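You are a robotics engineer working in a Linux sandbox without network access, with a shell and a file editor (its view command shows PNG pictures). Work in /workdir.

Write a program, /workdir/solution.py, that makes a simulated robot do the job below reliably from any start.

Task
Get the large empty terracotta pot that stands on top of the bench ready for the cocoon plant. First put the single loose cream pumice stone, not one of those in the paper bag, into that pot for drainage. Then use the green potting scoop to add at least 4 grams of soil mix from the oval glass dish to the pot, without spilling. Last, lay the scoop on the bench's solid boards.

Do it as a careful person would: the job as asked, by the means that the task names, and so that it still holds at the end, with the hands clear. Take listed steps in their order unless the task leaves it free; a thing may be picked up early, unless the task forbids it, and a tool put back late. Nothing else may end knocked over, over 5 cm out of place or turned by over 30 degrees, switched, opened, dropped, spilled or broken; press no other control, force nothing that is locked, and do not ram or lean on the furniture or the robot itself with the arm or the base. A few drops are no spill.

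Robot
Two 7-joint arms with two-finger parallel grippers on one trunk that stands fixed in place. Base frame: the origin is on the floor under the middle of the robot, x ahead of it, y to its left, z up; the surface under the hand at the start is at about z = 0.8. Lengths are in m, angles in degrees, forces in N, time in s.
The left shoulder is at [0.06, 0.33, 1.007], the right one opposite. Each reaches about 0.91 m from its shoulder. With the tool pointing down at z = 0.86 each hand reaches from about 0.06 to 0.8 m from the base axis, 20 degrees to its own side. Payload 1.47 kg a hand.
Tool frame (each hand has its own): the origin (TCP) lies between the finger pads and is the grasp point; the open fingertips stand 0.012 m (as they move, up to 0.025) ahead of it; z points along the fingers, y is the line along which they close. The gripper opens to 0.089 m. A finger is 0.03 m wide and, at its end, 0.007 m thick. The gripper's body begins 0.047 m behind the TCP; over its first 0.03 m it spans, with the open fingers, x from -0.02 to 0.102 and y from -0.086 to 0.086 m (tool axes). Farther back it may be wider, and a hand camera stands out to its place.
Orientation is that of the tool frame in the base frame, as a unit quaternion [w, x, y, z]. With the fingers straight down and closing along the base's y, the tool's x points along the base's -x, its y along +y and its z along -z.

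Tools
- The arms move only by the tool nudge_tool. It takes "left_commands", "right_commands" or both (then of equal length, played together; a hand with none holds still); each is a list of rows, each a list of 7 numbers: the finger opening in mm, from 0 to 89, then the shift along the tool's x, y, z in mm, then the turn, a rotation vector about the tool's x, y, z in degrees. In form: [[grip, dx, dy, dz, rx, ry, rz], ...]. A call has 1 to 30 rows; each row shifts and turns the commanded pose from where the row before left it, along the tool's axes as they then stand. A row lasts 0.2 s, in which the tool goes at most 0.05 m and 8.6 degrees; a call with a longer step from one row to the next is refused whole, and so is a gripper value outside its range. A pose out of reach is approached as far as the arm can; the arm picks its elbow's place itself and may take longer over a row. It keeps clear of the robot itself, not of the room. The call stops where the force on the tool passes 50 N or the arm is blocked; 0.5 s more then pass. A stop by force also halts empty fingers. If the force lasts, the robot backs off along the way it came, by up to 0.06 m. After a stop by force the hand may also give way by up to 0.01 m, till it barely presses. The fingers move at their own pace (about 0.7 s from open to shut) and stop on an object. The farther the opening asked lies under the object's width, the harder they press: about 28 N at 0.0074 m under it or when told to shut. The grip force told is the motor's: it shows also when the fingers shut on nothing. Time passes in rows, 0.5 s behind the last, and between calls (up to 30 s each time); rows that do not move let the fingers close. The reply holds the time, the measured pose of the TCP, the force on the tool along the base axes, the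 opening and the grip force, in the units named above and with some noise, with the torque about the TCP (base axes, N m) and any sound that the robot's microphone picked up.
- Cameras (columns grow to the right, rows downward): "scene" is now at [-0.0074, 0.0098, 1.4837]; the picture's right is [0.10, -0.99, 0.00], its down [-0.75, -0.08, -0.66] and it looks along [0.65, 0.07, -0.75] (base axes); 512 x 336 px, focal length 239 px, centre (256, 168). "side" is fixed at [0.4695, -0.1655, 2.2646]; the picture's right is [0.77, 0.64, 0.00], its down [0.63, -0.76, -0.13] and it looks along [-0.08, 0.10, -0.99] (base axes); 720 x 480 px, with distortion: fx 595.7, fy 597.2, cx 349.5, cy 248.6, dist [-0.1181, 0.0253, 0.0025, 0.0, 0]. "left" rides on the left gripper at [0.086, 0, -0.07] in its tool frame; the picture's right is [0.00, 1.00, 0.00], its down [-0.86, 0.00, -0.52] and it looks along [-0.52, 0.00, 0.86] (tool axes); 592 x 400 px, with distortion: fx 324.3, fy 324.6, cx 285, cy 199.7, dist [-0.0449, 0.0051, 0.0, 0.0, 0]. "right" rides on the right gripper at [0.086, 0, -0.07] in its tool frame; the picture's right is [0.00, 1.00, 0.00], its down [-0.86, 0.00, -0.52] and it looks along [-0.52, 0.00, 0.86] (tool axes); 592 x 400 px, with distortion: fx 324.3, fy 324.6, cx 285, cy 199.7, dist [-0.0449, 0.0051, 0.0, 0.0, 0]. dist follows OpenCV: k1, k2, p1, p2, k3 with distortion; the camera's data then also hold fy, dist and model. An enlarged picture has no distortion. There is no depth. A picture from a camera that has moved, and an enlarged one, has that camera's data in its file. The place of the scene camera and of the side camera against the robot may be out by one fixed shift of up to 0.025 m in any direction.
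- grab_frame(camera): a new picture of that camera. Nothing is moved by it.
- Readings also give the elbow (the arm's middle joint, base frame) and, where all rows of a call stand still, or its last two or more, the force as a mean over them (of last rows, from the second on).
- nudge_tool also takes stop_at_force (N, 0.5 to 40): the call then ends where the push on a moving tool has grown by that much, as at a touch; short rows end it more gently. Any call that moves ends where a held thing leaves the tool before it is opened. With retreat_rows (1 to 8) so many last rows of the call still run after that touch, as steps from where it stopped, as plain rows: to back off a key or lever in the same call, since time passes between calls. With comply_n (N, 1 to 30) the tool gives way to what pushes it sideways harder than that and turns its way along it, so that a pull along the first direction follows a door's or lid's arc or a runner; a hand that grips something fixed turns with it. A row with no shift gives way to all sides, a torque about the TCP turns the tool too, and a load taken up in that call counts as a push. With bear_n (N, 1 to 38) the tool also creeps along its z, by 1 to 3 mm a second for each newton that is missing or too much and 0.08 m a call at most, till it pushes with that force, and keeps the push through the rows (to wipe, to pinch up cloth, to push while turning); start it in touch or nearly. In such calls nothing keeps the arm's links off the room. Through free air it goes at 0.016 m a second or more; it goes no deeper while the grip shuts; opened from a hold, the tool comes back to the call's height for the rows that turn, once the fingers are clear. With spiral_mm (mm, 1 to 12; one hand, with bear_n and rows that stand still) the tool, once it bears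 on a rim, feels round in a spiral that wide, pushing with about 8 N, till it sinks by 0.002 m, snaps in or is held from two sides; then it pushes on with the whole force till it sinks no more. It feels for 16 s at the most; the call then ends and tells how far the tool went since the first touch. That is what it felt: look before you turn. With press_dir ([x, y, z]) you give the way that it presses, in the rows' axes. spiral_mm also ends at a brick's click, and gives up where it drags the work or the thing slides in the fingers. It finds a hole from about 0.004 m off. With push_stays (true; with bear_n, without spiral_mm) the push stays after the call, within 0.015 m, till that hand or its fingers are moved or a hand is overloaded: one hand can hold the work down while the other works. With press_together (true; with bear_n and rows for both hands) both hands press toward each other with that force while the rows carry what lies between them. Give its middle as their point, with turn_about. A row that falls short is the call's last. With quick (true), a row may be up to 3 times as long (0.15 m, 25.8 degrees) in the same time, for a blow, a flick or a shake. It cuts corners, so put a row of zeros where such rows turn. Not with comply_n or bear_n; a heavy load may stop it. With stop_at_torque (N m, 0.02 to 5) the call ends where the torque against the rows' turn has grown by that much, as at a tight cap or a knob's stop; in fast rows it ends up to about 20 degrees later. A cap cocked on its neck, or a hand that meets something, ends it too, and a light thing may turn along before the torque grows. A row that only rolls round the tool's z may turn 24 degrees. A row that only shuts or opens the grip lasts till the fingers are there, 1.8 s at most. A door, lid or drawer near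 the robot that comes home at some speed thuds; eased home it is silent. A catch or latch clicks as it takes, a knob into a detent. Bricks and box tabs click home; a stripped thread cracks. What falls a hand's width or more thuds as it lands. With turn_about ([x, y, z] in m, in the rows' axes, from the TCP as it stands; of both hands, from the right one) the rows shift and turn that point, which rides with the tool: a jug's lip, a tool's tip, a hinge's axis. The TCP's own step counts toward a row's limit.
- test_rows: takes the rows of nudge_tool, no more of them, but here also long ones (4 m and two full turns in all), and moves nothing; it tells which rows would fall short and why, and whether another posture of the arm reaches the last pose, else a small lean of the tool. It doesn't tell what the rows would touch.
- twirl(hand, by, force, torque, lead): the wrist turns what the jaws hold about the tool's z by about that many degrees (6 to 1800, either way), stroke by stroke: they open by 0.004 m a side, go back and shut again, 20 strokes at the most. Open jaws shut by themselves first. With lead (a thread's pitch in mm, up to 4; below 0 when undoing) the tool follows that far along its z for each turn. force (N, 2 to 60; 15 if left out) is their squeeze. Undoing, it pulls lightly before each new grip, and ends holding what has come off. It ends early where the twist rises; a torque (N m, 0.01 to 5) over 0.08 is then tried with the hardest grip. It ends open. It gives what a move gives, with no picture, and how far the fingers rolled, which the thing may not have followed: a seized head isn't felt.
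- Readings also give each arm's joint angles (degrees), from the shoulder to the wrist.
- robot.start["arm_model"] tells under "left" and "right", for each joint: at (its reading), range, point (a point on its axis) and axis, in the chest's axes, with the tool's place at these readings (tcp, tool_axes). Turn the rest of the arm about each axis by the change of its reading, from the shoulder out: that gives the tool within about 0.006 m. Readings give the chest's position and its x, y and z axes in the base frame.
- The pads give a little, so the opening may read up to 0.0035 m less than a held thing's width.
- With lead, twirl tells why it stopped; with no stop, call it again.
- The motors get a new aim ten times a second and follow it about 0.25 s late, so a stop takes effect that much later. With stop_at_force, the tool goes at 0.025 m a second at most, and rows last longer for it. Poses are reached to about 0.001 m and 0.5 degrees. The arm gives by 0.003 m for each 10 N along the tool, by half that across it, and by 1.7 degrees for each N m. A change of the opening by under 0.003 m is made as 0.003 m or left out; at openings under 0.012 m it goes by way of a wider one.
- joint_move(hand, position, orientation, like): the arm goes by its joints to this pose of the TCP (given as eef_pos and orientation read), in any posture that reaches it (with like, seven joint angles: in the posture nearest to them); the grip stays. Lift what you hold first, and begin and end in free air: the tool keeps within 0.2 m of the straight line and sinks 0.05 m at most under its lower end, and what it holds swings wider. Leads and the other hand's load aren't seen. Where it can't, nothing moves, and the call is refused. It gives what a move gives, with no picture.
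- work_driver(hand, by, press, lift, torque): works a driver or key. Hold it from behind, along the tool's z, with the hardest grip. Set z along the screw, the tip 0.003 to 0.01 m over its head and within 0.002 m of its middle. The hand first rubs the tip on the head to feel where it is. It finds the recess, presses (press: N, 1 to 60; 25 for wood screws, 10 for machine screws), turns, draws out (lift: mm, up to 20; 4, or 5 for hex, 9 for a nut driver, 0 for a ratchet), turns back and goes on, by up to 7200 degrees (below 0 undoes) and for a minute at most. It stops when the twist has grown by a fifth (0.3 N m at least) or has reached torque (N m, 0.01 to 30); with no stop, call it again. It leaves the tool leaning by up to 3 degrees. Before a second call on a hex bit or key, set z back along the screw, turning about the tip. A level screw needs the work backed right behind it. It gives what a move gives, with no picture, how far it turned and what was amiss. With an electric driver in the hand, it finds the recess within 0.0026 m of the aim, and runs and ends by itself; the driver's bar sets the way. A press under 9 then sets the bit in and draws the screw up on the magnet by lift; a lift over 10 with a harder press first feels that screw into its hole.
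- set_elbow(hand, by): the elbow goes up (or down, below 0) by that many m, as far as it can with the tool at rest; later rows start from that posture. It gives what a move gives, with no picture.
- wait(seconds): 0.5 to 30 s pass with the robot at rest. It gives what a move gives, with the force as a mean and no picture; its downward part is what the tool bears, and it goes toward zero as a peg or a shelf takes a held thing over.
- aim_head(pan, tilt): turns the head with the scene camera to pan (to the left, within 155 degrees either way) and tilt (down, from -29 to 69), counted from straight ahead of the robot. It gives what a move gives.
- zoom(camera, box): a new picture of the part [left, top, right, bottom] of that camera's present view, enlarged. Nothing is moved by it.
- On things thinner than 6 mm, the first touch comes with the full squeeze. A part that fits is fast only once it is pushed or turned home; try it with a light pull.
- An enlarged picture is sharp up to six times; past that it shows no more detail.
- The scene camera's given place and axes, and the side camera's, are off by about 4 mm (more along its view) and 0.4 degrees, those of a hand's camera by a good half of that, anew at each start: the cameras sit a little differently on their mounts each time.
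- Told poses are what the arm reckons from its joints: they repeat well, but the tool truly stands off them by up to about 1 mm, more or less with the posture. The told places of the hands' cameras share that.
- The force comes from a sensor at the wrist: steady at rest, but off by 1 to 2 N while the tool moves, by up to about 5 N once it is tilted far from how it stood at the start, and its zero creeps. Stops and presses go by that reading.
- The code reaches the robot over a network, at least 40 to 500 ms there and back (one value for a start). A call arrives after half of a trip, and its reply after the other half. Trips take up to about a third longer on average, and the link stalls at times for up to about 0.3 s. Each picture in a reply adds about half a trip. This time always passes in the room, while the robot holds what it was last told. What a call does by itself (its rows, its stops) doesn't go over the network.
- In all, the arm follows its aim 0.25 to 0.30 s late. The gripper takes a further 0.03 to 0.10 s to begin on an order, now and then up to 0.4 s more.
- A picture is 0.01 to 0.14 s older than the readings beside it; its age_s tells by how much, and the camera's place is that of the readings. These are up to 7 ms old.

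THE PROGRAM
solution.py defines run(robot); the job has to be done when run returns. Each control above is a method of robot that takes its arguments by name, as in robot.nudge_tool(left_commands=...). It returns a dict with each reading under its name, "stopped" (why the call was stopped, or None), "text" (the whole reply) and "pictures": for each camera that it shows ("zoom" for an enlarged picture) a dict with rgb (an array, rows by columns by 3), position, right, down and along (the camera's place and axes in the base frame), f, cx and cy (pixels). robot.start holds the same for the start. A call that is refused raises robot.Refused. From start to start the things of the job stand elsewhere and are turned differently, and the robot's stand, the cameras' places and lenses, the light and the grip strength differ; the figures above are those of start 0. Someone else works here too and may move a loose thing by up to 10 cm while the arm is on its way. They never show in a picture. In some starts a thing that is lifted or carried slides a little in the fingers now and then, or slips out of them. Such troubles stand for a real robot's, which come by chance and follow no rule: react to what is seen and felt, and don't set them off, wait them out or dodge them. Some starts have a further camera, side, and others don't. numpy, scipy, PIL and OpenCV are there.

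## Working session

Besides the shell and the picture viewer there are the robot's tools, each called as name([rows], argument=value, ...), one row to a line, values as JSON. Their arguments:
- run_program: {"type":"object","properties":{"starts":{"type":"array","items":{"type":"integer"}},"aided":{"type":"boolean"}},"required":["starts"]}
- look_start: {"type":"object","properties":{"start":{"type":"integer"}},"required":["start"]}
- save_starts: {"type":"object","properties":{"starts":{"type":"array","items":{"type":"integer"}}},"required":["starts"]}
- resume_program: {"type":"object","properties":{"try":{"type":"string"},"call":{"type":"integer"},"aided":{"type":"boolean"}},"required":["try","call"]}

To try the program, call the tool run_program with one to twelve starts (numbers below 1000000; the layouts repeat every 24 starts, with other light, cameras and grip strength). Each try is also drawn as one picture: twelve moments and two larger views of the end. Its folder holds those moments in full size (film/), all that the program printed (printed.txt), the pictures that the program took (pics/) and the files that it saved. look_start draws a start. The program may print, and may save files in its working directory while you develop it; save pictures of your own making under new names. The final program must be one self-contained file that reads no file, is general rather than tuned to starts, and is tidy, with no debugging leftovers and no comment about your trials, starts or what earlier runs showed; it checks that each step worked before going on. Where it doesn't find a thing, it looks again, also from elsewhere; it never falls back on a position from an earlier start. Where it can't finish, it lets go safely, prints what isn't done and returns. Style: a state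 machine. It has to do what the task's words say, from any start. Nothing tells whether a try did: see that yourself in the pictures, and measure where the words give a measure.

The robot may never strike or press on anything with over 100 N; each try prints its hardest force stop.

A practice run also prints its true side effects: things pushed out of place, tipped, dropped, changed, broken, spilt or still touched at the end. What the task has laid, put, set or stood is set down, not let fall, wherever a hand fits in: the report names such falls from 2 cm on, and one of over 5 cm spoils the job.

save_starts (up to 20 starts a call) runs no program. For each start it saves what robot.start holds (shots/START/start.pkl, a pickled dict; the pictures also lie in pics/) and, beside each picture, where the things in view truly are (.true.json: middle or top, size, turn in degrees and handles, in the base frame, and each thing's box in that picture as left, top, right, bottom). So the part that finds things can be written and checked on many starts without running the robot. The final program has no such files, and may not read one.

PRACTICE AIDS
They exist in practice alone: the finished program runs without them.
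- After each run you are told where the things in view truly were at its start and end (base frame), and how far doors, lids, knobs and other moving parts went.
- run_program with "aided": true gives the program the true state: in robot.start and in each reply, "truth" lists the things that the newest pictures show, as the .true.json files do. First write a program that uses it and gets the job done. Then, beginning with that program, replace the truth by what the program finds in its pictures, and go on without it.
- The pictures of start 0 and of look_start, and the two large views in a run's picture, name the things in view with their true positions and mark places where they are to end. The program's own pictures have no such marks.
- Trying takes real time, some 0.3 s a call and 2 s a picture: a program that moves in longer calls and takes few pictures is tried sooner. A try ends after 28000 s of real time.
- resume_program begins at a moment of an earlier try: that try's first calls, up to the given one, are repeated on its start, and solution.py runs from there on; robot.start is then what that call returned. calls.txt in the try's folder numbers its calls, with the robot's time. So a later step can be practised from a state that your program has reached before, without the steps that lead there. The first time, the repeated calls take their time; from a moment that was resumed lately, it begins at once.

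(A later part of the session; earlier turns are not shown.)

```bash
cd /workdir; cat runs/022_start168/log.txt; echo ------; cat runs/022_start172/log.txt; ls runs/022_start168 runs/022_start168/film
```

```text
== align_head 0
  joint t 3.2 left (0.4393 0.5004 1.16) w 0.0887 (-8 -10 -14 95 -2 94 -22) None
  joint t 6.4 right (0.4402 -0.5006 1.16) w 0.0887 (5 -10 -25 95 -4 94 -20) None
pot 0.8644 (0.3778 -0.2174 0.898)
  joint t 10.2 right (0.33 -0.2341 1.081) w 0.0887 (15 -60 3 150 4 66 -4) None
pot 0.9931 (0.3894 -0.2265 0.898)
shift (0.0117 -0.0091 0)
== survey 10.2
  joint t 12.6 right (0.44 -0.5006 1.16) w 0.0887 (3 -10 -24 95 -4 94 -20) None
pot 0.8605 (0.3896 -0.2268 0.898)
dish 0.8762 (0.39 0.102 0.84) 90
scoop 0 (0.14 -0.148 0.85) 0
scoop 0.8682 (0.414 -0.37 0.8112) 5
== find_stone 12.6
stones (0.7678 (0.3614 0.3842)) (0.4952 (0.7116 0.2246)) (0.3492 (0.7102 0.3358))
== pick_stone 12.6
FAULT pick_stone
  nudge t 16.2 left (0.4399 0.4999 1.16) w 0.0547 F (0.1 0 0.2) (-8 -10 -14 95 -2 94 -22) None
  joint t 17.9 left (0.3339 0.2878 1.05) w 0.0547 (14 -40 -4 138 -2 82 -28) None
  nudge t 19.2 left (0.3353 0.2885 0.9873) w 0.0547 F (0.3 -0.2 0.6) (14 -40 -4 148 -3 72 -27) None
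stones (0.9798 (0.3606 0.378)) (0.2157 (0.4119 0.2444)) (0.1781 (0.3246 0.2229))
== pick_stone 19.2
  nudge t 20.5 left (0.3349 0.2883 0.9875) w 0.0547 F (0.3 -0.2 0.4) (14 -40 -4 148 -3 72 -27) None
  nudge t 21.8 left (0.3351 0.2885 1.05) w 0.0547 F (-0.2 0 0.3) (14 -40 -3 138 -2 82 -27) None
  joint t 23.1 left (0.3608 0.3785 1.049) w 0.0547 (-4 -34 -4 134 -2 80 -13) None
  nudge t 24.4 left (0.3601 0.3781 0.9875) w 0.0547 F (0 0.1 0.4) (-4 -34 -4 144 -2 70 -13) None
stones (0.8923 (0.3615 0.3779)) (0.23 (0.3758 0.2202)) (0.1135 (0.4027 0.2168))
  nudge t 25.9 left (0.3614 0.3782 0.9011) w 0.0547 F (0 0.1 -0.1) (-4 -28 -4 155 -3 53 -12) None
stones (0.8008 (0.3611 0.3782)) (0.138 (0.224 0.3653)) (0 (0.2044 0.2869))
  nudge t 27.4 left (0.3622 0.3784 0.8665) w 0.0547 F (0.2 0.1 0.2) (-4 -24 -5 158 -3 46 -13) None
  nudge t 30.3 left (0.3606 0.3782 0.8272) w 0.0547 F (0.3 -0.3 0.1) (-4 -18 -6 161 -3 37 -13) None
  nudge t 31.5 left (0.3606 0.3782 0.8274) w 0.0232 F (0.3 -0.3 -0.1) (-4 -18 -6 161 -3 37 -13) None
  nudge t 32.8 left (0.3613 0.3784 0.8465) w 0.0232 F (0.2 -0.1 0.2) (-4 -21 -5 159 -3 42 -13) None
  nudge t 34.4 left (0.3605 0.3776 0.961) w 0.0232 F (0.1 -0.1 0.1) (-4 -33 -4 148 -3 65 -13) None
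== place_stone 34.4
FAULT place_stone
  nudge t 39 left (0.3143 -0.1627 0.9658) w 0.0232 F (0.9 -0.3 0.1) (33 19 35 97 -11 68 8) None
pot 0.4889 (0.3862 -0.2307 0.898)
  nudge t 40.9 left (0.3869 -0.2309 0.9652) w 0.0232 F (0.4 -0.3 0.5) (43 42 29 62 -19 81 9) None
pot 0.7778 (0.3876 -0.2328 0.898)
  nudge t 42.3 left (0.3879 -0.2329 0.9331) w 0.0232 F (0.8 -0.5 0.6) (42 42 29 67 -20 76 10) None
  nudge t 46.6 left (0.3875 -0.2326 0.8647) w 0.0232 F (0.4 -0.2 0.2) (41 44 28 74 -21 66 11) None
  nudge t 47.7 left (0.3876 -0.2326 0.8645) w 0.0296 F (0.2 -0.1 0.2) (41 45 28 74 -21 66 11) None
  nudge t 49.2 left (0.3865 -0.233 0.9641) w 0.0296 F (0.1 -0.7 0) (43 41 28 63 -19 80 9) None
== check_stone 49.2
  nudge t 50.1 left (0.3865 -0.2331 0.9796) w 0.0296 F (0.2 -0.1 0.2) (44 42 28 60 -19 83 9) None
  nudge t 51.6 left (0.3869 -0.2334 0.9802) w 0.0883 F (0 0 0) (44 42 28 59 -19 83 9) None
  nudge t 52.9 left (0.3873 -0.2337 1.049) w 0.0883 F (0.4 -0.3 -0.2) (50 47 27 37 -20 99 6) None
  joint t 55.2 left (0.3622 -0.189 1.05) w 0.0883 (37 7 24 104 -4 46 2) None
  nudge t 56.1 left (0.3624 -0.1902 1.022) w 0.0883 F (0.1 0.2 0.1) (38 8 23 108 -5 41 3) None
pot 1 (0.387 -0.2312 0.898)
stone area 5.76
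== survey 56.1
  nudge t 57.5 left (0.3629 -0.1897 1.049) w 0.0883 F (0.9 0 0.2) (37 7 24 105 -4 45 3) None
  joint t 59.5 left (0.4393 0.5008 1.16) w 0.0883 (2 -10 -23 95 -4 94 -21) None
pot 0.8649 (0.3898 -0.2267 0.898)
dish 0.8786 (0.39 0.102 0.84) 90
scoop 0 (0.14 -0.148 0.85) 0
scoop 0.8653 (0.414 -0.37 0.8112) 5
== pick_scoop 59.5
FAULT pick_scoop
lean 26 (0 0 0 0 0 0)
  nudge t 62.1 right (0.44 -0.5004 1.159) w 0.0887 F (0 0 -0.2) (3 -10 -24 95 -4 94 -20) None
  joint t 63.9 right (0.422 -0.4744 1.05) w 0.0887 (-8 -32 -20 137 12 57 -63) None
  nudge t 64.8 right (0.4224 -0.4732 1.03) w 0.0887 F (-0.4 0.4 0.6) (-8 -31 -21 140 12 54 -64) None
scoop 0 (0.14 -0.148 0.85) 0
scoop 0.9388 (0.4027 -0.3678 0.8112) 10
scoop at (0.4037 -0.3684 0.8112) 9.488 (5 0)
== pick_scoop 64.8
lean 26 (0 0 0 0 0 0)
  nudge t 66.5 right (0.4226 -0.4732 1.03) w 0.0887 F (-0.1 0.3 0.2) (-8 -31 -21 140 12 54 -64) None
  nudge t 67.4 right (0.4232 -0.4735 1.051) w 0.0887 F (0.1 0.5 -0.2) (-8 -31 -20 137 11 58 -62) None
  joint t 69 right (0.3901 -0.3707 1.05) w 0.0887 (-12 -50 0 152 12 54 -27) None
  nudge t 70 right (0.3904 -0.3708 1.03) w 0.0887 F (-0.1 0.3 -0.1) (-12 -50 0 155 12 51 -27) None
scoop 0 (0.14 -0.148 0.85) 0
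scoop 0.9387 (0.4037 -0.3684 0.8112) 10
scoop at (0.402 -0.3674 0.8112) 9.869 (5 0)
  nudge t 72.4 right (0.3882 -0.3691 0.9004) w 0.0336 F (-0.1 0.3 0.1) (-7 -40 -2 172 16 24 -32) None
scoop 0 (0.14 -0.148 0.85) 0
scoop 0.9327 (0.406 -0.3674 0.8112) 10
scoop at (0.4028 -0.3676 0.8112) 9.758 (5 0)
  nudge t 74.2 right (0.3895 -0.3699 0.8608) w 0.0336 F (0.1 0.6 0.1) (-1 -30 -7 174 20 12 -37) None
  nudge t 76.9 right (0.3896 -0.3701 0.8291) w 0.0336 F (-0.4 0.1 1) (11 -22 -18 175 26 2 -42) stopped in row 10 (right hand): the force on the tool changed by as much as was asked; the commanded pose now lies on the row's line, as far along as the tool got
  nudge t 77.8 right (0.3895 -0.3702 0.831) w 0.0336 F (-0.1 0.2 -0.1) (10 -22 -17 175 25 2 -42) None
  nudge t 79 right (0.3896 -0.3703 0.831) w 0.0097 F (-0.4 0 0.2) (10 -22 -17 175 25 2 -42) None
hold 0.9112 (0.0051 -0.0016 0.017) 21.31 0.5806 load 0
  nudge t 80.6 right (0.3891 -0.37 0.8513) w 0.0097 F (0.1 0.2 -0.3) (1 -28 -9 174 22 9 -38) None
  nudge t 82.7 right (0.3881 -0.3708 1.049) w 0.0097 F (-0.4 0 0) (-11 -50 -1 152 11 55 -26) None
== dig 82.7
FAULT dig
  joint t 85.8 right (0.4772 0.0682 1.05) w 0.0097 (34 20 12 78 -3 82 -75) None
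  nudge t 87.8 right (0.4779 0.0686 1.02) w 0.0097 F (-0.3 0.2 0.1) (34 20 12 83 -3 77 -75) None
hold 1 (0.0056 -0.0009 0.0165) 22.71 0.9707 load 0
  nudge t 89.3 right (0.4639 0.0886 0.971) w 0.0097 F (-0.1 -0.1 -0.2) (37 22 12 88 -7 71 -70) None
dish 0.8997 (0.3885 0.1036 0.84) 90
  nudge t 91.1 right (0.4549 -0.0095 0.9716) w 0.0097 F (0 -0.2 0) (30 7 11 108 -4 65 -79) None
dish 0.8776 (0.3885 0.1056 0.84) 80
  nudge t 92.5 right (0.4595 -0.0149 0.958) w 0.0097 F (-0.1 -0.2 -0.3) (33 9 11 107 -15 66 -70) None
  nudge t 98.8 right (0.4304 0.0332 0.8833) w 0.0097 F (-0.1 -0.9 0.2) (34 16 14 112 -12 54 -67) None
  nudge t 101.7 right (0.4324 0.0315 0.9282) w 0.0097 F (0 0.4 -0.3) (19 10 17 115 25 55 -98) None
hold 0.9112 (0.0061 -0.0011 0.0136) 25.63 0.5228 load 12.82
  nudge t 108.7 right (0.4291 0.0286 0.9244) w 0.0097 F (-0.1 0.9 -0.1) (15 -0 24 133 48 30 -125) None
  nudge t 110.2 right (0.4323 0.0307 0.9243) w 0.0097 F (0.3 0.7 0) (15 11 21 115 26 55 -100) None
hold 0.8925 (0.0063 -0.001 0.0134) 26.25 0.449 load 13.88
  nudge t 111.6 right (0.4273 0.0398 0.9498) w 0.0097 F (0 0.3 -0.2) (15 9 22 113 27 58 -98) None
== pour 111.6
FAULT pour
  nudge t 115.9 right (0.5013 -0.2229 0.9471) w 0.0097 F (-1.3 2.9 1.2) (-4 7 7 113 24 74 -127) None
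pot 0.6561 (0.3897 -0.2278 0.898)
  nudge t 118.2 right (0.4294 -0.2936 0.949) w 0.0097 F (0.1 0.2 0) (-9 -6 2 127 22 77 -136) None
pot 0.7333 (0.387 -0.2291 0.898)
hold 0.9019 (0.0063 -0.0004 0.0143) 26.38 1.499 load 14.05
  nudge t 125.1 right (0.3954 -0.2438 0.9893) w 0.0097 F (0 -0.7 -0.1) (-14 -37 53 147 -30 61 -73) None
  nudge t 129 right (0.3792 -0.2141 0.9904) w 0.0097 F (0.4 -0.5 -0.6) (-25 -36 78 143 -38 72 -58) None
hold 0.9346 (0.006 -0.001 0.0159) 24.75 1.876 load 0
  nudge t 133 right (0.4241 -0.2929 0.9891) w 0.0097 F (0.2 0.2 0) (-1 -16 -1 130 14 73 -128) None
== lay_scoop 133
  nudge t 134 right (0.4244 -0.2926 0.9997) w 0.0097 F (0 0.2 -0.1) (-1 -16 -1 128 14 75 -127) None
  nudge t 137.3 right (0.3965 -0.4248 0.8724) w 0.0097 F (-0.3 0.7 0.1) (-14 -15 -16 153 36 46 -117) None
hold 1 (0.0068 -0.002 0.0165) 23.4 2.122 load 0
  nudge t 138.5 right (0.3975 -0.4249 0.8518) w 0.0097 F (-0.3 0.4 -0.2) (-13 -12 -16 154 39 42 -119) None
  nudge t 140.6 right (0.3976 -0.4252 0.8329) w 0.0097 F (-0.1 0.7 0) (-12 -9 -16 154 43 40 -123) stopped in row 7 (right hand): the force on the tool changed by as much as was asked; the commanded pose now lies on the row's line, as far along as the tool got
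  nudge t 141.7 right (0.3978 -0.425 0.8341) w 0.0336 F (-0.3 0.4 -0.1) (-12 -9 -16 154 42 40 -123) None
  nudge t 143.1 right (0.3977 -0.4253 0.8637) w 0.0336 F (-0.1 0.2 0) (-14 -14 -16 153 36 44 -117) None
  nudge t 144.8 right (0.3972 -0.4263 1.004) w 0.0883 F (-0.1 0.6 0.1) (-17 -28 -14 141 24 66 -100) None
scoop 0 (0.1385 -0.1444 0.85) 0
scoop 0.9296 (0.4048 -0.4106 0.8112) 60
== check_job 144.8
FAULT check_job
  nudge t 146.7 right (0.3971 -0.426 1.049) w 0.0883 F (0.3 0.5 0.5) (-17 -29 -14 135 23 73 -96) None
  joint t 149.1 right (0.4396 -0.5 1.16) w 0.0883 (-11 -10 -12 95 -2 94 -22) None
  nudge t 150 left (0.4399 0.5002 1.161) w 0.0883 F (0.2 0.1 0.2) (2 -10 -23 95 -4 94 -21) None
  joint t 151.9 left (0.3338 -0.2779 1.049) w 0.0883 (53 20 15 87 -7 50 4) None
  nudge t 153.7 left (0.3332 -0.2784 1.023) w 0.0883 F (0.3 -0.2 0.7) (53 20 15 91 -7 46 4) None
pot 0.8667 (0.3869 -0.231 0.898)
  nudge t 154.8 left (0.334 -0.278 1.049) w 0.0883 F (0.4 0.4 -0.2) (53 20 15 87 -7 50 4) None
  joint t 156.9 left (0.3609 -0.189 1.05) w 0.0883 (47 6 14 105 -2 45 1) None
  nudge t 158.7 left (0.3625 -0.1868 1.021) w 0.0883 F (0.1 0.3 0.4) (46 7 14 108 -2 41 2) None
pot 0.9996 (0.3866 -0.2314 0.898)
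  nudge t 160.8 left (0.3625 -0.186 1.049) w 0.0883 F (0.3 0.2 0.4) (46 6 14 105 -2 46 2) None
  joint t 162.8 left (0.4393 0.5014 1.159) w 0.0883 (-8 -10 -14 96 -2 94 -22) None
------
== align_head 0
  joint t 3.4 left (0.4397 0.5003 1.16) w 0.0888 (6 -10 -26 95 -4 95 -20) None
  joint t 6.5 right (0.44 -0.5003 1.16) w 0.0888 (4 -10 -25 95 -4 94 -20) None
pot 0.7818 (0.4075 -0.1075 0.898)
  joint t 10.2 right (0.3648 -0.134 1.081) w 0.0888 (29 -42 3 142 3 56 -2) None
pot 0.9962 (0.4158 -0.1253 0.898)
shift (0.0083 -0.0178 -0)
== survey 10.2
  joint t 13 right (0.4409 -0.499 1.16) w 0.0888 (4 -10 -24 95 -4 94 -20) None
pot 0.7938 (0.4157 -0.1252 0.898)
dish 0.8946 (0.394 0.136 0.84) 90
scoop 0 (0.144 -0.114 0.85) 0
scoop 0.9263 (0.354 -0.3 0.8112) 155
== find_stone 13
stones (0.5202 (0.5086 0.3627)) (0.2211 (0.2036 0.4916)) (0.2168 (0.6356 0.7086))
== pick_stone 13
FAULT pick_stone
  nudge t 16.4 left (0.4399 0.4999 1.16) w 0.0549 F (0 -0.2 0) (6 -10 -26 95 -5 94 -20) None
  joint t 18 left (0.6001 0.3418 1.05) w 0.0549 (14 1 -17 107 5 59 -19) None
  nudge t 19.4 left (0.6002 0.3424 0.9894) w 0.0549 F (0.1 0.1 0) (14 2 -16 115 7 48 -21) None
stones (1.095 (0.5108 0.3639)) (0.1474 (0.6574 0.4548)) (0.1217 (0.6582 0.4324))
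== pick_stone 19.4
  nudge t 20.7 left (0.6003 0.3425 0.9897) w 0.0549 F (0.1 0.1 0) (14 2 -16 115 7 48 -21) None
  nudge t 21.9 left (0.5999 0.3425 1.05) w 0.0549 F (0.1 0.1 -0.1) (13 0 -16 107 5 58 -19) None
  joint t 23.3 left (0.5106 0.3642 1.05) w 0.0549 (13 -6 -16 109 -2 76 -44) None
  nudge t 24.6 left (0.5109 0.3635 0.9856) w 0.0549 F (-0.1 -0.1 -0.1) (12 -4 -16 118 -1 66 -44) None
stones (1.063 (0.5129 0.3634)) (0.1764 (0.3713 0.2818)) (0.1177 (0.4614 0.2118))
  nudge t 26.1 left (0.5131 0.3638 0.9016) w 0.0549 F (-0.1 -0.2 0.1) (12 2 -16 126 0 52 -46) None
stones (1.071 (0.5127 0.3639)) (0.1602 (0.4243 0.2377)) (0.1027 (0.4641 0.4965))
  nudge t 27.4 left (0.5124 0.3635 0.8675) w 0.0549 F (0.1 0 0.2) (12 5 -16 129 2 46 -46) None
  nudge t 30.3 left (0.5125 0.3631 0.8261) w 0.0549 F (0.1 -0.1 -0.1) (11 10 -15 131 4 40 -48) None
  nudge t 32.1 left (0.5124 0.3631 0.8261) w 0.0305 F (0 0 0) (11 10 -15 131 4 40 -48) None
  nudge t 33.3 left (0.5129 0.3645 0.8469) w 0.0305 F (0.1 0.2 -0.1) (11 8 -16 130 3 44 -47) None
  nudge t 34.8 left (0.5119 0.3641 0.9608) w 0.0305 F (0.1 0 -0.6) (11 -3 -15 121 -1 62 -44) None
== place_stone 34.8
FAULT place_stone
  nudge t 38.4 left (0.46 -0.035 0.9636) w 0.0305 F (0.3 0.1 -0.2) (34 14 10 100 -3 66 2) None
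pot 0.5023 (0.416 -0.1225 0.898)
  nudge t 40.1 left (0.4156 -0.1224 0.9635) w 0.0305 F (0 0.3 -0.1) (40 21 14 90 -6 69 4) None
pot 0.7698 (0.4185 -0.1238 0.898)
  nudge t 41.5 left (0.4185 -0.1238 0.9343) w 0.0297 F (0.1 -0.2 0) (40 23 14 93 -6 65 4) None
  nudge t 45.8 left (0.4182 -0.1237 0.8634) w 0.0297 F (0.1 0 -0.1) (40 27 13 99 -7 55 4) None
  nudge t 46.8 left (0.4182 -0.1236 0.8634) w 0.0364 F (0.1 0 0) (40 27 13 99 -7 55 4) None
  nudge t 48.3 left (0.4184 -0.1241 0.9643) w 0.0364 F (-0.1 0.1 -0.3) (40 22 14 90 -5 69 4) None
== check_stone 48.3
  nudge t 49.1 left (0.4186 -0.1238 0.98) w 0.0364 F (0.2 0 -0.4) (40 21 14 88 -5 72 4) None
  nudge t 50.4 left (0.4187 -0.1238 0.9801) w 0.0888 F (0.1 -0.1 -0.1) (40 21 14 88 -5 72 4) None
  nudge t 51.7 left (0.4193 -0.1235 1.05) w 0.0888 F (0.1 -0.1 -0.3) (40 21 15 76 -5 83 3) None
  joint t 53.4 left (0.3875 -0.0839 1.05) w 0.0888 (36 -8 14 121 3 43 -2) None
  nudge t 54.3 left (0.387 -0.085 1.021) w 0.0888 F (-0.1 0 0.5) (36 -7 15 124 3 39 -2) None
pot 1 (0.4175 -0.1219 0.898)
stone area 6.95
== survey 54.3
  nudge t 55.6 left (0.3871 -0.0845 1.049) w 0.0888 F (0.4 0.1 -0.3) (36 -8 15 120 3 44 -2) None
  joint t 58.2 left (0.4407 0.4989 1.16) w 0.0888 (-8 -10 -14 95 -2 94 -22) None
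pot 0.794 (0.4157 -0.1252 0.898)
dish 0.8924 (0.394 0.136 0.84) 90
scoop 0 (0.144 -0.114 0.85) 0
scoop 0.9254 (0.354 -0.3 0.8112) 155
== pick_scoop 58.2
FAULT pick_scoop
lean 26 (0 0 0 0 0 0)
  nudge t 61.5 right (0.4403 -0.5 1.16) w 0.0888 F (0.1 0 0.1) (4 -10 -24 95 -4 94 -20) None
  joint t 64.7 right (0.461 -0.3313 1.05) w 0.0888 (13 2 -22 101 15 99 -141) None
  nudge t 65.6 right (0.4613 -0.3317 1.03) w 0.0888 F (0.2 -0.2 0.5) (12 2 -22 104 15 96 -142) None
scoop 0 (0.144 -0.114 0.85) 0
scoop 0.9574 (0.3516 -0.298 0.8112) 155
scoop at (0.3539 -0.2994 0.8112) 154.3 (5 0)
== pick_scoop 65.6
lean 26 (0 0 0 0 0 0)
  nudge t 67.3 right (0.4613 -0.3316 1.03) w 0.0888 F (0 -0.3 0.4) (12 2 -22 104 15 96 -142) None
  nudge t 68.1 right (0.461 -0.3324 1.05) w 0.0888 F (-0.2 -0.5 0.2) (12 2 -22 101 15 99 -142) None
  joint t 70.1 right (0.3659 -0.3048 1.05) w 0.0888 (67 -29 -56 116 -6 100 -136) None
  nudge t 70.9 right (0.3667 -0.3058 1.031) w 0.0888 F (0.2 0 0.6) (66 -29 -58 119 -7 98 -137) None
scoop 0 (0.144 -0.114 0.85) 0
scoop 0.9533 (0.3519 -0.2974 0.8112) 155
scoop at (0.3522 -0.297 0.8112) 155 (5 0)
  nudge t 73.3 right (0.3651 -0.3024 0.9003) w 0.0336 F (0 -0.3 0.4) (72 -22 -71 135 -8 76 -144) None
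scoop 0 (0.144 -0.114 0.85) 0
scoop 0.9393 (0.3502 -0.297 0.8112) 155
scoop at (0.3534 -0.2979 0.8112) 154.7 (5 0)
  nudge t 75.3 right (0.3659 -0.3044 0.8608) w 0.0336 F (-0.2 -0.3 0.5) (79 -17 -80 138 -5 68 -148) None
  nudge t 78 right (0.3654 -0.3032 0.8292) w 0.0336 F (-0.6 0.1 2) (92 -15 -93 140 -4 63 -150) stopped in row 10 (right hand): the force on the tool changed by as much as was asked; the commanded pose now lies on the row's line, as far along as the tool got
  nudge t 78.8 right (0.3656 -0.3033 0.8312) w 0.0336 F (0.1 0 0.5) (91 -15 -92 140 -4 63 -150) None
  nudge t 80.1 right (0.3656 -0.3034 0.8312) w 0.0101 F (0.1 -0.2 0.6) (91 -15 -92 140 -4 63 -150) None
hold 1 (0.0054 0.0007 0.0206) 24.74 -0.0559 load 0
  nudge t 81.6 right (0.3657 -0.3037 0.8512) w 0.0104 F (0.1 -0.1 0.4) (82 -16 -82 139 -4 67 -149) None
  nudge t 82.3 right (0.3655 -0.3033 0.8587) w 0 F (0.1 0 0.5) (79 -17 -80 138 -5 68 -148) stopped in row 1 (right hand): the held thing left the tool; the commanded pose is now the measured one
!! the right hand lost what it held
== recover 82.3
  nudge t 83.8 right (0.3656 -0.3038 0.9603) w 0 F (0.1 -0.1 0.6) (66 -27 -62 129 -8 86 -140) None
  nudge t 85.2 right (0.3657 -0.3036 0.9603) w 0.0888 F (0.1 0.1 0.5) (67 -27 -62 129 -8 86 -140) None
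== survey 85.2
  nudge t 86.5 right (0.3655 -0.3034 1.05) w 0.0888 F (-0.1 0.2 0.3) (65 -29 -55 117 -6 100 -137) None
  joint t 89.7 right (0.44 -0.4999 1.16) w 0.0888 (4 -10 -24 95 -4 94 -20) None
pot 0.7904 (0.4155 -0.1255 0.898)
dish 0.8941 (0.396 0.136 0.84) 90
scoop 0 (0.146 -0.114 0.85) 0
scoop 0.9126 (0.358 -0.3 0.8112) 155
== pick_scoop 89.7
lean 26 (0 0 0 0 0 0)
  nudge t 92.4 right (0.4401 -0.4996 1.16) w 0.0888 F (0 0.2 0) (4 -10 -24 95 -4 94 -20) None
  joint t 95.6 right (0.3709 -0.305 1.05) w 0.0888 (69 -29 -58 116 -6 100 -137) None
  nudge t 96.5 right (0.3697 -0.307 1.031) w 0.0888 F (-0.2 0.1 0.6) (68 -29 -59 118 -7 98 -137) None
scoop 0 (0.146 -0.114 0.85) 0
scoop 0.951 (0.356 -0.298 0.8112) 155
scoop at (0.3583 -0.2996 0.8112) 154.7 (5 0)
  nudge t 98.8 right (0.371 -0.3055 0.8998) w 0.0336 F (0.2 -0.1 0.2) (75 -22 -73 134 -8 76 -144) None
scoop 0 (0.146 -0.114 0.85) 0
scoop 0.9528 (0.3563 -0.2976 0.8112) 155
scoop at (0.3581 -0.2983 0.8112) 154.7 (5 0)
  nudge t 100.6 right (0.3705 -0.304 0.8617) w 0.0336 F (-0.1 0 0.9) (83 -18 -83 137 -6 69 -148) None
  nudge t 103.3 right (0.3705 -0.3032 0.8291) w 0.0336 F (-0.3 -0.1 1.5) (95 -18 -96 139 -7 63 -148) stopped in row 10 (right hand): the force on the tool changed by as much as was asked; the commanded pose now lies on the row's line, as far along as the tool got
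  nudge t 104.1 right (0.3704 -0.3035 0.8315) w 0.0336 F (-0.1 0.1 0.7) (94 -18 -95 139 -7 64 -148) None
  nudge t 105.4 right (0.3704 -0.3035 0.8315) w 0.0101 F (0 0.1 0.7) (94 -18 -95 139 -7 64 -148) None
hold 1 (0.0056 0.0009 0.0211) 24.69 0.0751 load 0
  nudge t 106.9 right (0.3707 -0.3033 0.8514) w 0.0101 F (0 0.2 0.2) (86 -18 -87 138 -6 67 -148) None
  nudge t 109 right (0.3699 -0.3041 1.049) w 0.0101 F (0 -0.1 0.7) (67 -28 -57 116 -6 100 -137) None
== dig 109
FAULT dig
  joint t 111.1 right (0.3816 -0.0412 1.05) w 0.0101 (33 -10 6 114 6 75 -82) None
  nudge t 112 right (0.3829 -0.0408 1.024) w 0.0101 F (0.2 0 0.4) (33 -10 6 118 6 70 -82) None
hold 1 (0.0032 0.0008 0.0193) 28.24 0.4323 load 0
  nudge t 113.3 right (0.3693 -0.0183 0.9736) w 0.0101 F (0.1 0.1 0.2) (34 -7 9 123 4 62 -79) None
dish 0.7672 (0.3948 0.1371 0.84) 90
  nudge t 115.2 right (0.4594 0.0231 0.974) w 0.0101 F (0.1 0.2 -0.2) (33 11 8 102 2 65 -80) None
dish 0.8766 (0.3928 0.1371 0.84) 80
  nudge t 116.7 right (0.4614 0.0165 0.9598) w 0.0101 F (-0.2 0.1 -0.2) (36 13 8 102 -9 67 -72) None
  nudge t 123 right (0.4331 0.0658 0.8873) w 0.0101 F (0.3 -0.3 0.2) (37 19 11 107 -4 54 -71) None
  nudge t 125.6 right (0.4354 0.0608 0.9305) w 0.0101 F (0.1 -0.3 -0.2) (21 14 16 111 30 56 -100) None
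hold 0.8084 (0.0031 0.0007 0.0181) 28.71 0.617 load 10.22
  nudge t 132.6 right (0.4301 0.0594 0.9273) w 0.0101 F (0.8 -0.7 -0.4) (15 4 26 129 50 30 -125) None
  nudge t 134 right (0.4349 0.0617 0.9288) w 0.0101 F (0.4 0.1 0) (16 15 22 111 28 55 -99) None
hold 0.9579 (0.004 0.001 0.0178) 28.5 0.6285 load 11.07
  nudge t 135.3 right (0.43 0.0703 0.9542) w 0.0101 F (0.6 -0.5 -0.4) (16 13 23 109 28 58 -97) None
== pour 135.3
FAULT pour
  nudge t 140.4 right (0.5249 -0.2625 0.9531) w 0.0101 F (0.2 -0.1 -0.1) (-8 12 5 106 23 79 -131) None
pot 0.7759 (0.4155 -0.1251 0.898)
  nudge t 142.9 right (0.4526 -0.1919 0.9541) w 0.0101 F (0.3 -0.2 -0.3) (-4 -2 9 122 28 73 -126) None
pot 0.8194 (0.42 -0.1251 0.898)
hold 0.9533 (0.0041 0.001 0.0174) 29.08 0.5193 load 11.3
  nudge t 149.7 right (0.4259 -0.1377 0.9907) w 0.0101 F (-0.5 -0.4 -0.2) (7 -1 46 123 -46 84 -52) None
  nudge t 153.6 right (0.4091 -0.1086 0.9885) w 0.0095 F (-0.7 0.1 -0.4) (22 18 45 116 -61 110 -37) None
hold 0.9813 (0.0019 0.0012 0.0186) 29.36 0.5815 load 0
  nudge t 157.3 right (0.455 -0.1874 0.9914) w 0.0095 F (0.3 0.3 0.1) (3 -6 7 120 20 74 -118) None
== lay_scoop 157.3
  nudge t 161 right (0.3906 -0.3532 0.8754) w 0.0095 F (0.3 -0.2 -0.5) (-11 -22 -10 160 45 45 -114) None
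hold 1 (-0.001 0.0002 0.0179) 28.82 0.8718 load 0
  nudge t 162.1 right (0.3936 -0.3507 0.8565) w 0.0095 F (0.6 -0.3 -0.6) (-9 -18 -10 160 49 41 -118) None
  nudge t 164.5 right (0.3932 -0.3506 0.8321) w 0.0095 F (0.2 -0.9 0.7) (-7 -13 -11 160 54 38 -124) stopped in row 9 (right hand): the force on the tool changed by as much as was asked; the commanded pose now lies on the row's line, as far along as the tool got
  nudge t 165.5 right (0.3931 -0.3506 0.832) w 0.0344 F (0.4 -0.6 -0.3) (-7 -13 -11 160 54 38 -124) None
  nudge t 167 right (0.3931 -0.3501 0.8619) w 0.0344 F (0.8 -0.7 -0.8) (-9 -19 -10 160 47 42 -116) None
  nudge t 168.6 right (0.3933 -0.3515 1.006) w 0.0888 F (0.6 -0.7 -0.5) (-14 -35 -9 148 32 65 -95) None
scoop 0 (0.1428 -0.1129 0.85) 0
scoop 0.9413 (0.3984 -0.3449 0.8112) 60
== check_job 168.6
FAULT check_job
  nudge t 170.4 right (0.3932 -0.3514 1.05) w 0.0888 F (0.5 -0.8 -0.4) (-15 -36 -8 142 30 71 -92) None
  joint t 172.7 right (0.4405 -0.5004 1.16) w 0.0888 (-10 -10 -12 95 -2 94 -22) None
  nudge t 174.3 left (0.4404 0.5001 1.16) w 0.0888 F (-0.2 -0.1 0) (-8 -10 -14 95 -2 94 -22) None
  joint t 176.2 left (0.4819 -0.114 1.05) w 0.0888 (35 9 13 102 -4 46 2) None
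  nudge t 177.2 left (0.4826 -0.112 1.02) w 0.0888 F (0 -0.1 -0.1) (34 9 13 106 -2 41 1) None
pot 0.8438 (0.4175 -0.1224 0.898)
  nudge t 178.6 left (0.4826 -0.112 1.051) w 0.0888 F (0.2 -0.1 -0.3) (34 8 13 102 -2 45 1) None
  joint t 179.8 left (0.3859 -0.0826 1.05) w 0.0888 (35 -9 16 121 4 43 -2) None
  nudge t 180.7 left (0.3864 -0.0837 1.023) w 0.0888 F (0.1 -0.1 -0.1) (35 -7 16 124 3 39 -3) None
pot 1 (0.4175 -0.122 0.898)
  nudge t 182 left (0.3873 -0.0824 1.048) w 0.0888 F (-0.2 0.1 0) (35 -8 16 120 4 44 -3) None
  joint t 184.7 left (0.4412 0.4994 1.16) w 0.0888 (-7 -10 -15 95 -2 94 -22) None
runs/022_start168:
bench1.png
bench2.png
calls.txt
film
film.png
log.txt
pics
printed.txt
solution.py

runs/022_start168/film:
00_0s.png
01_8s.png
02_23s.png
03_39s.png
04_60s.png
05_65s.png
06_83s.png
07_89s.png
08_109s.png
09_125s.png
10_149s.png
11_163s.png
```

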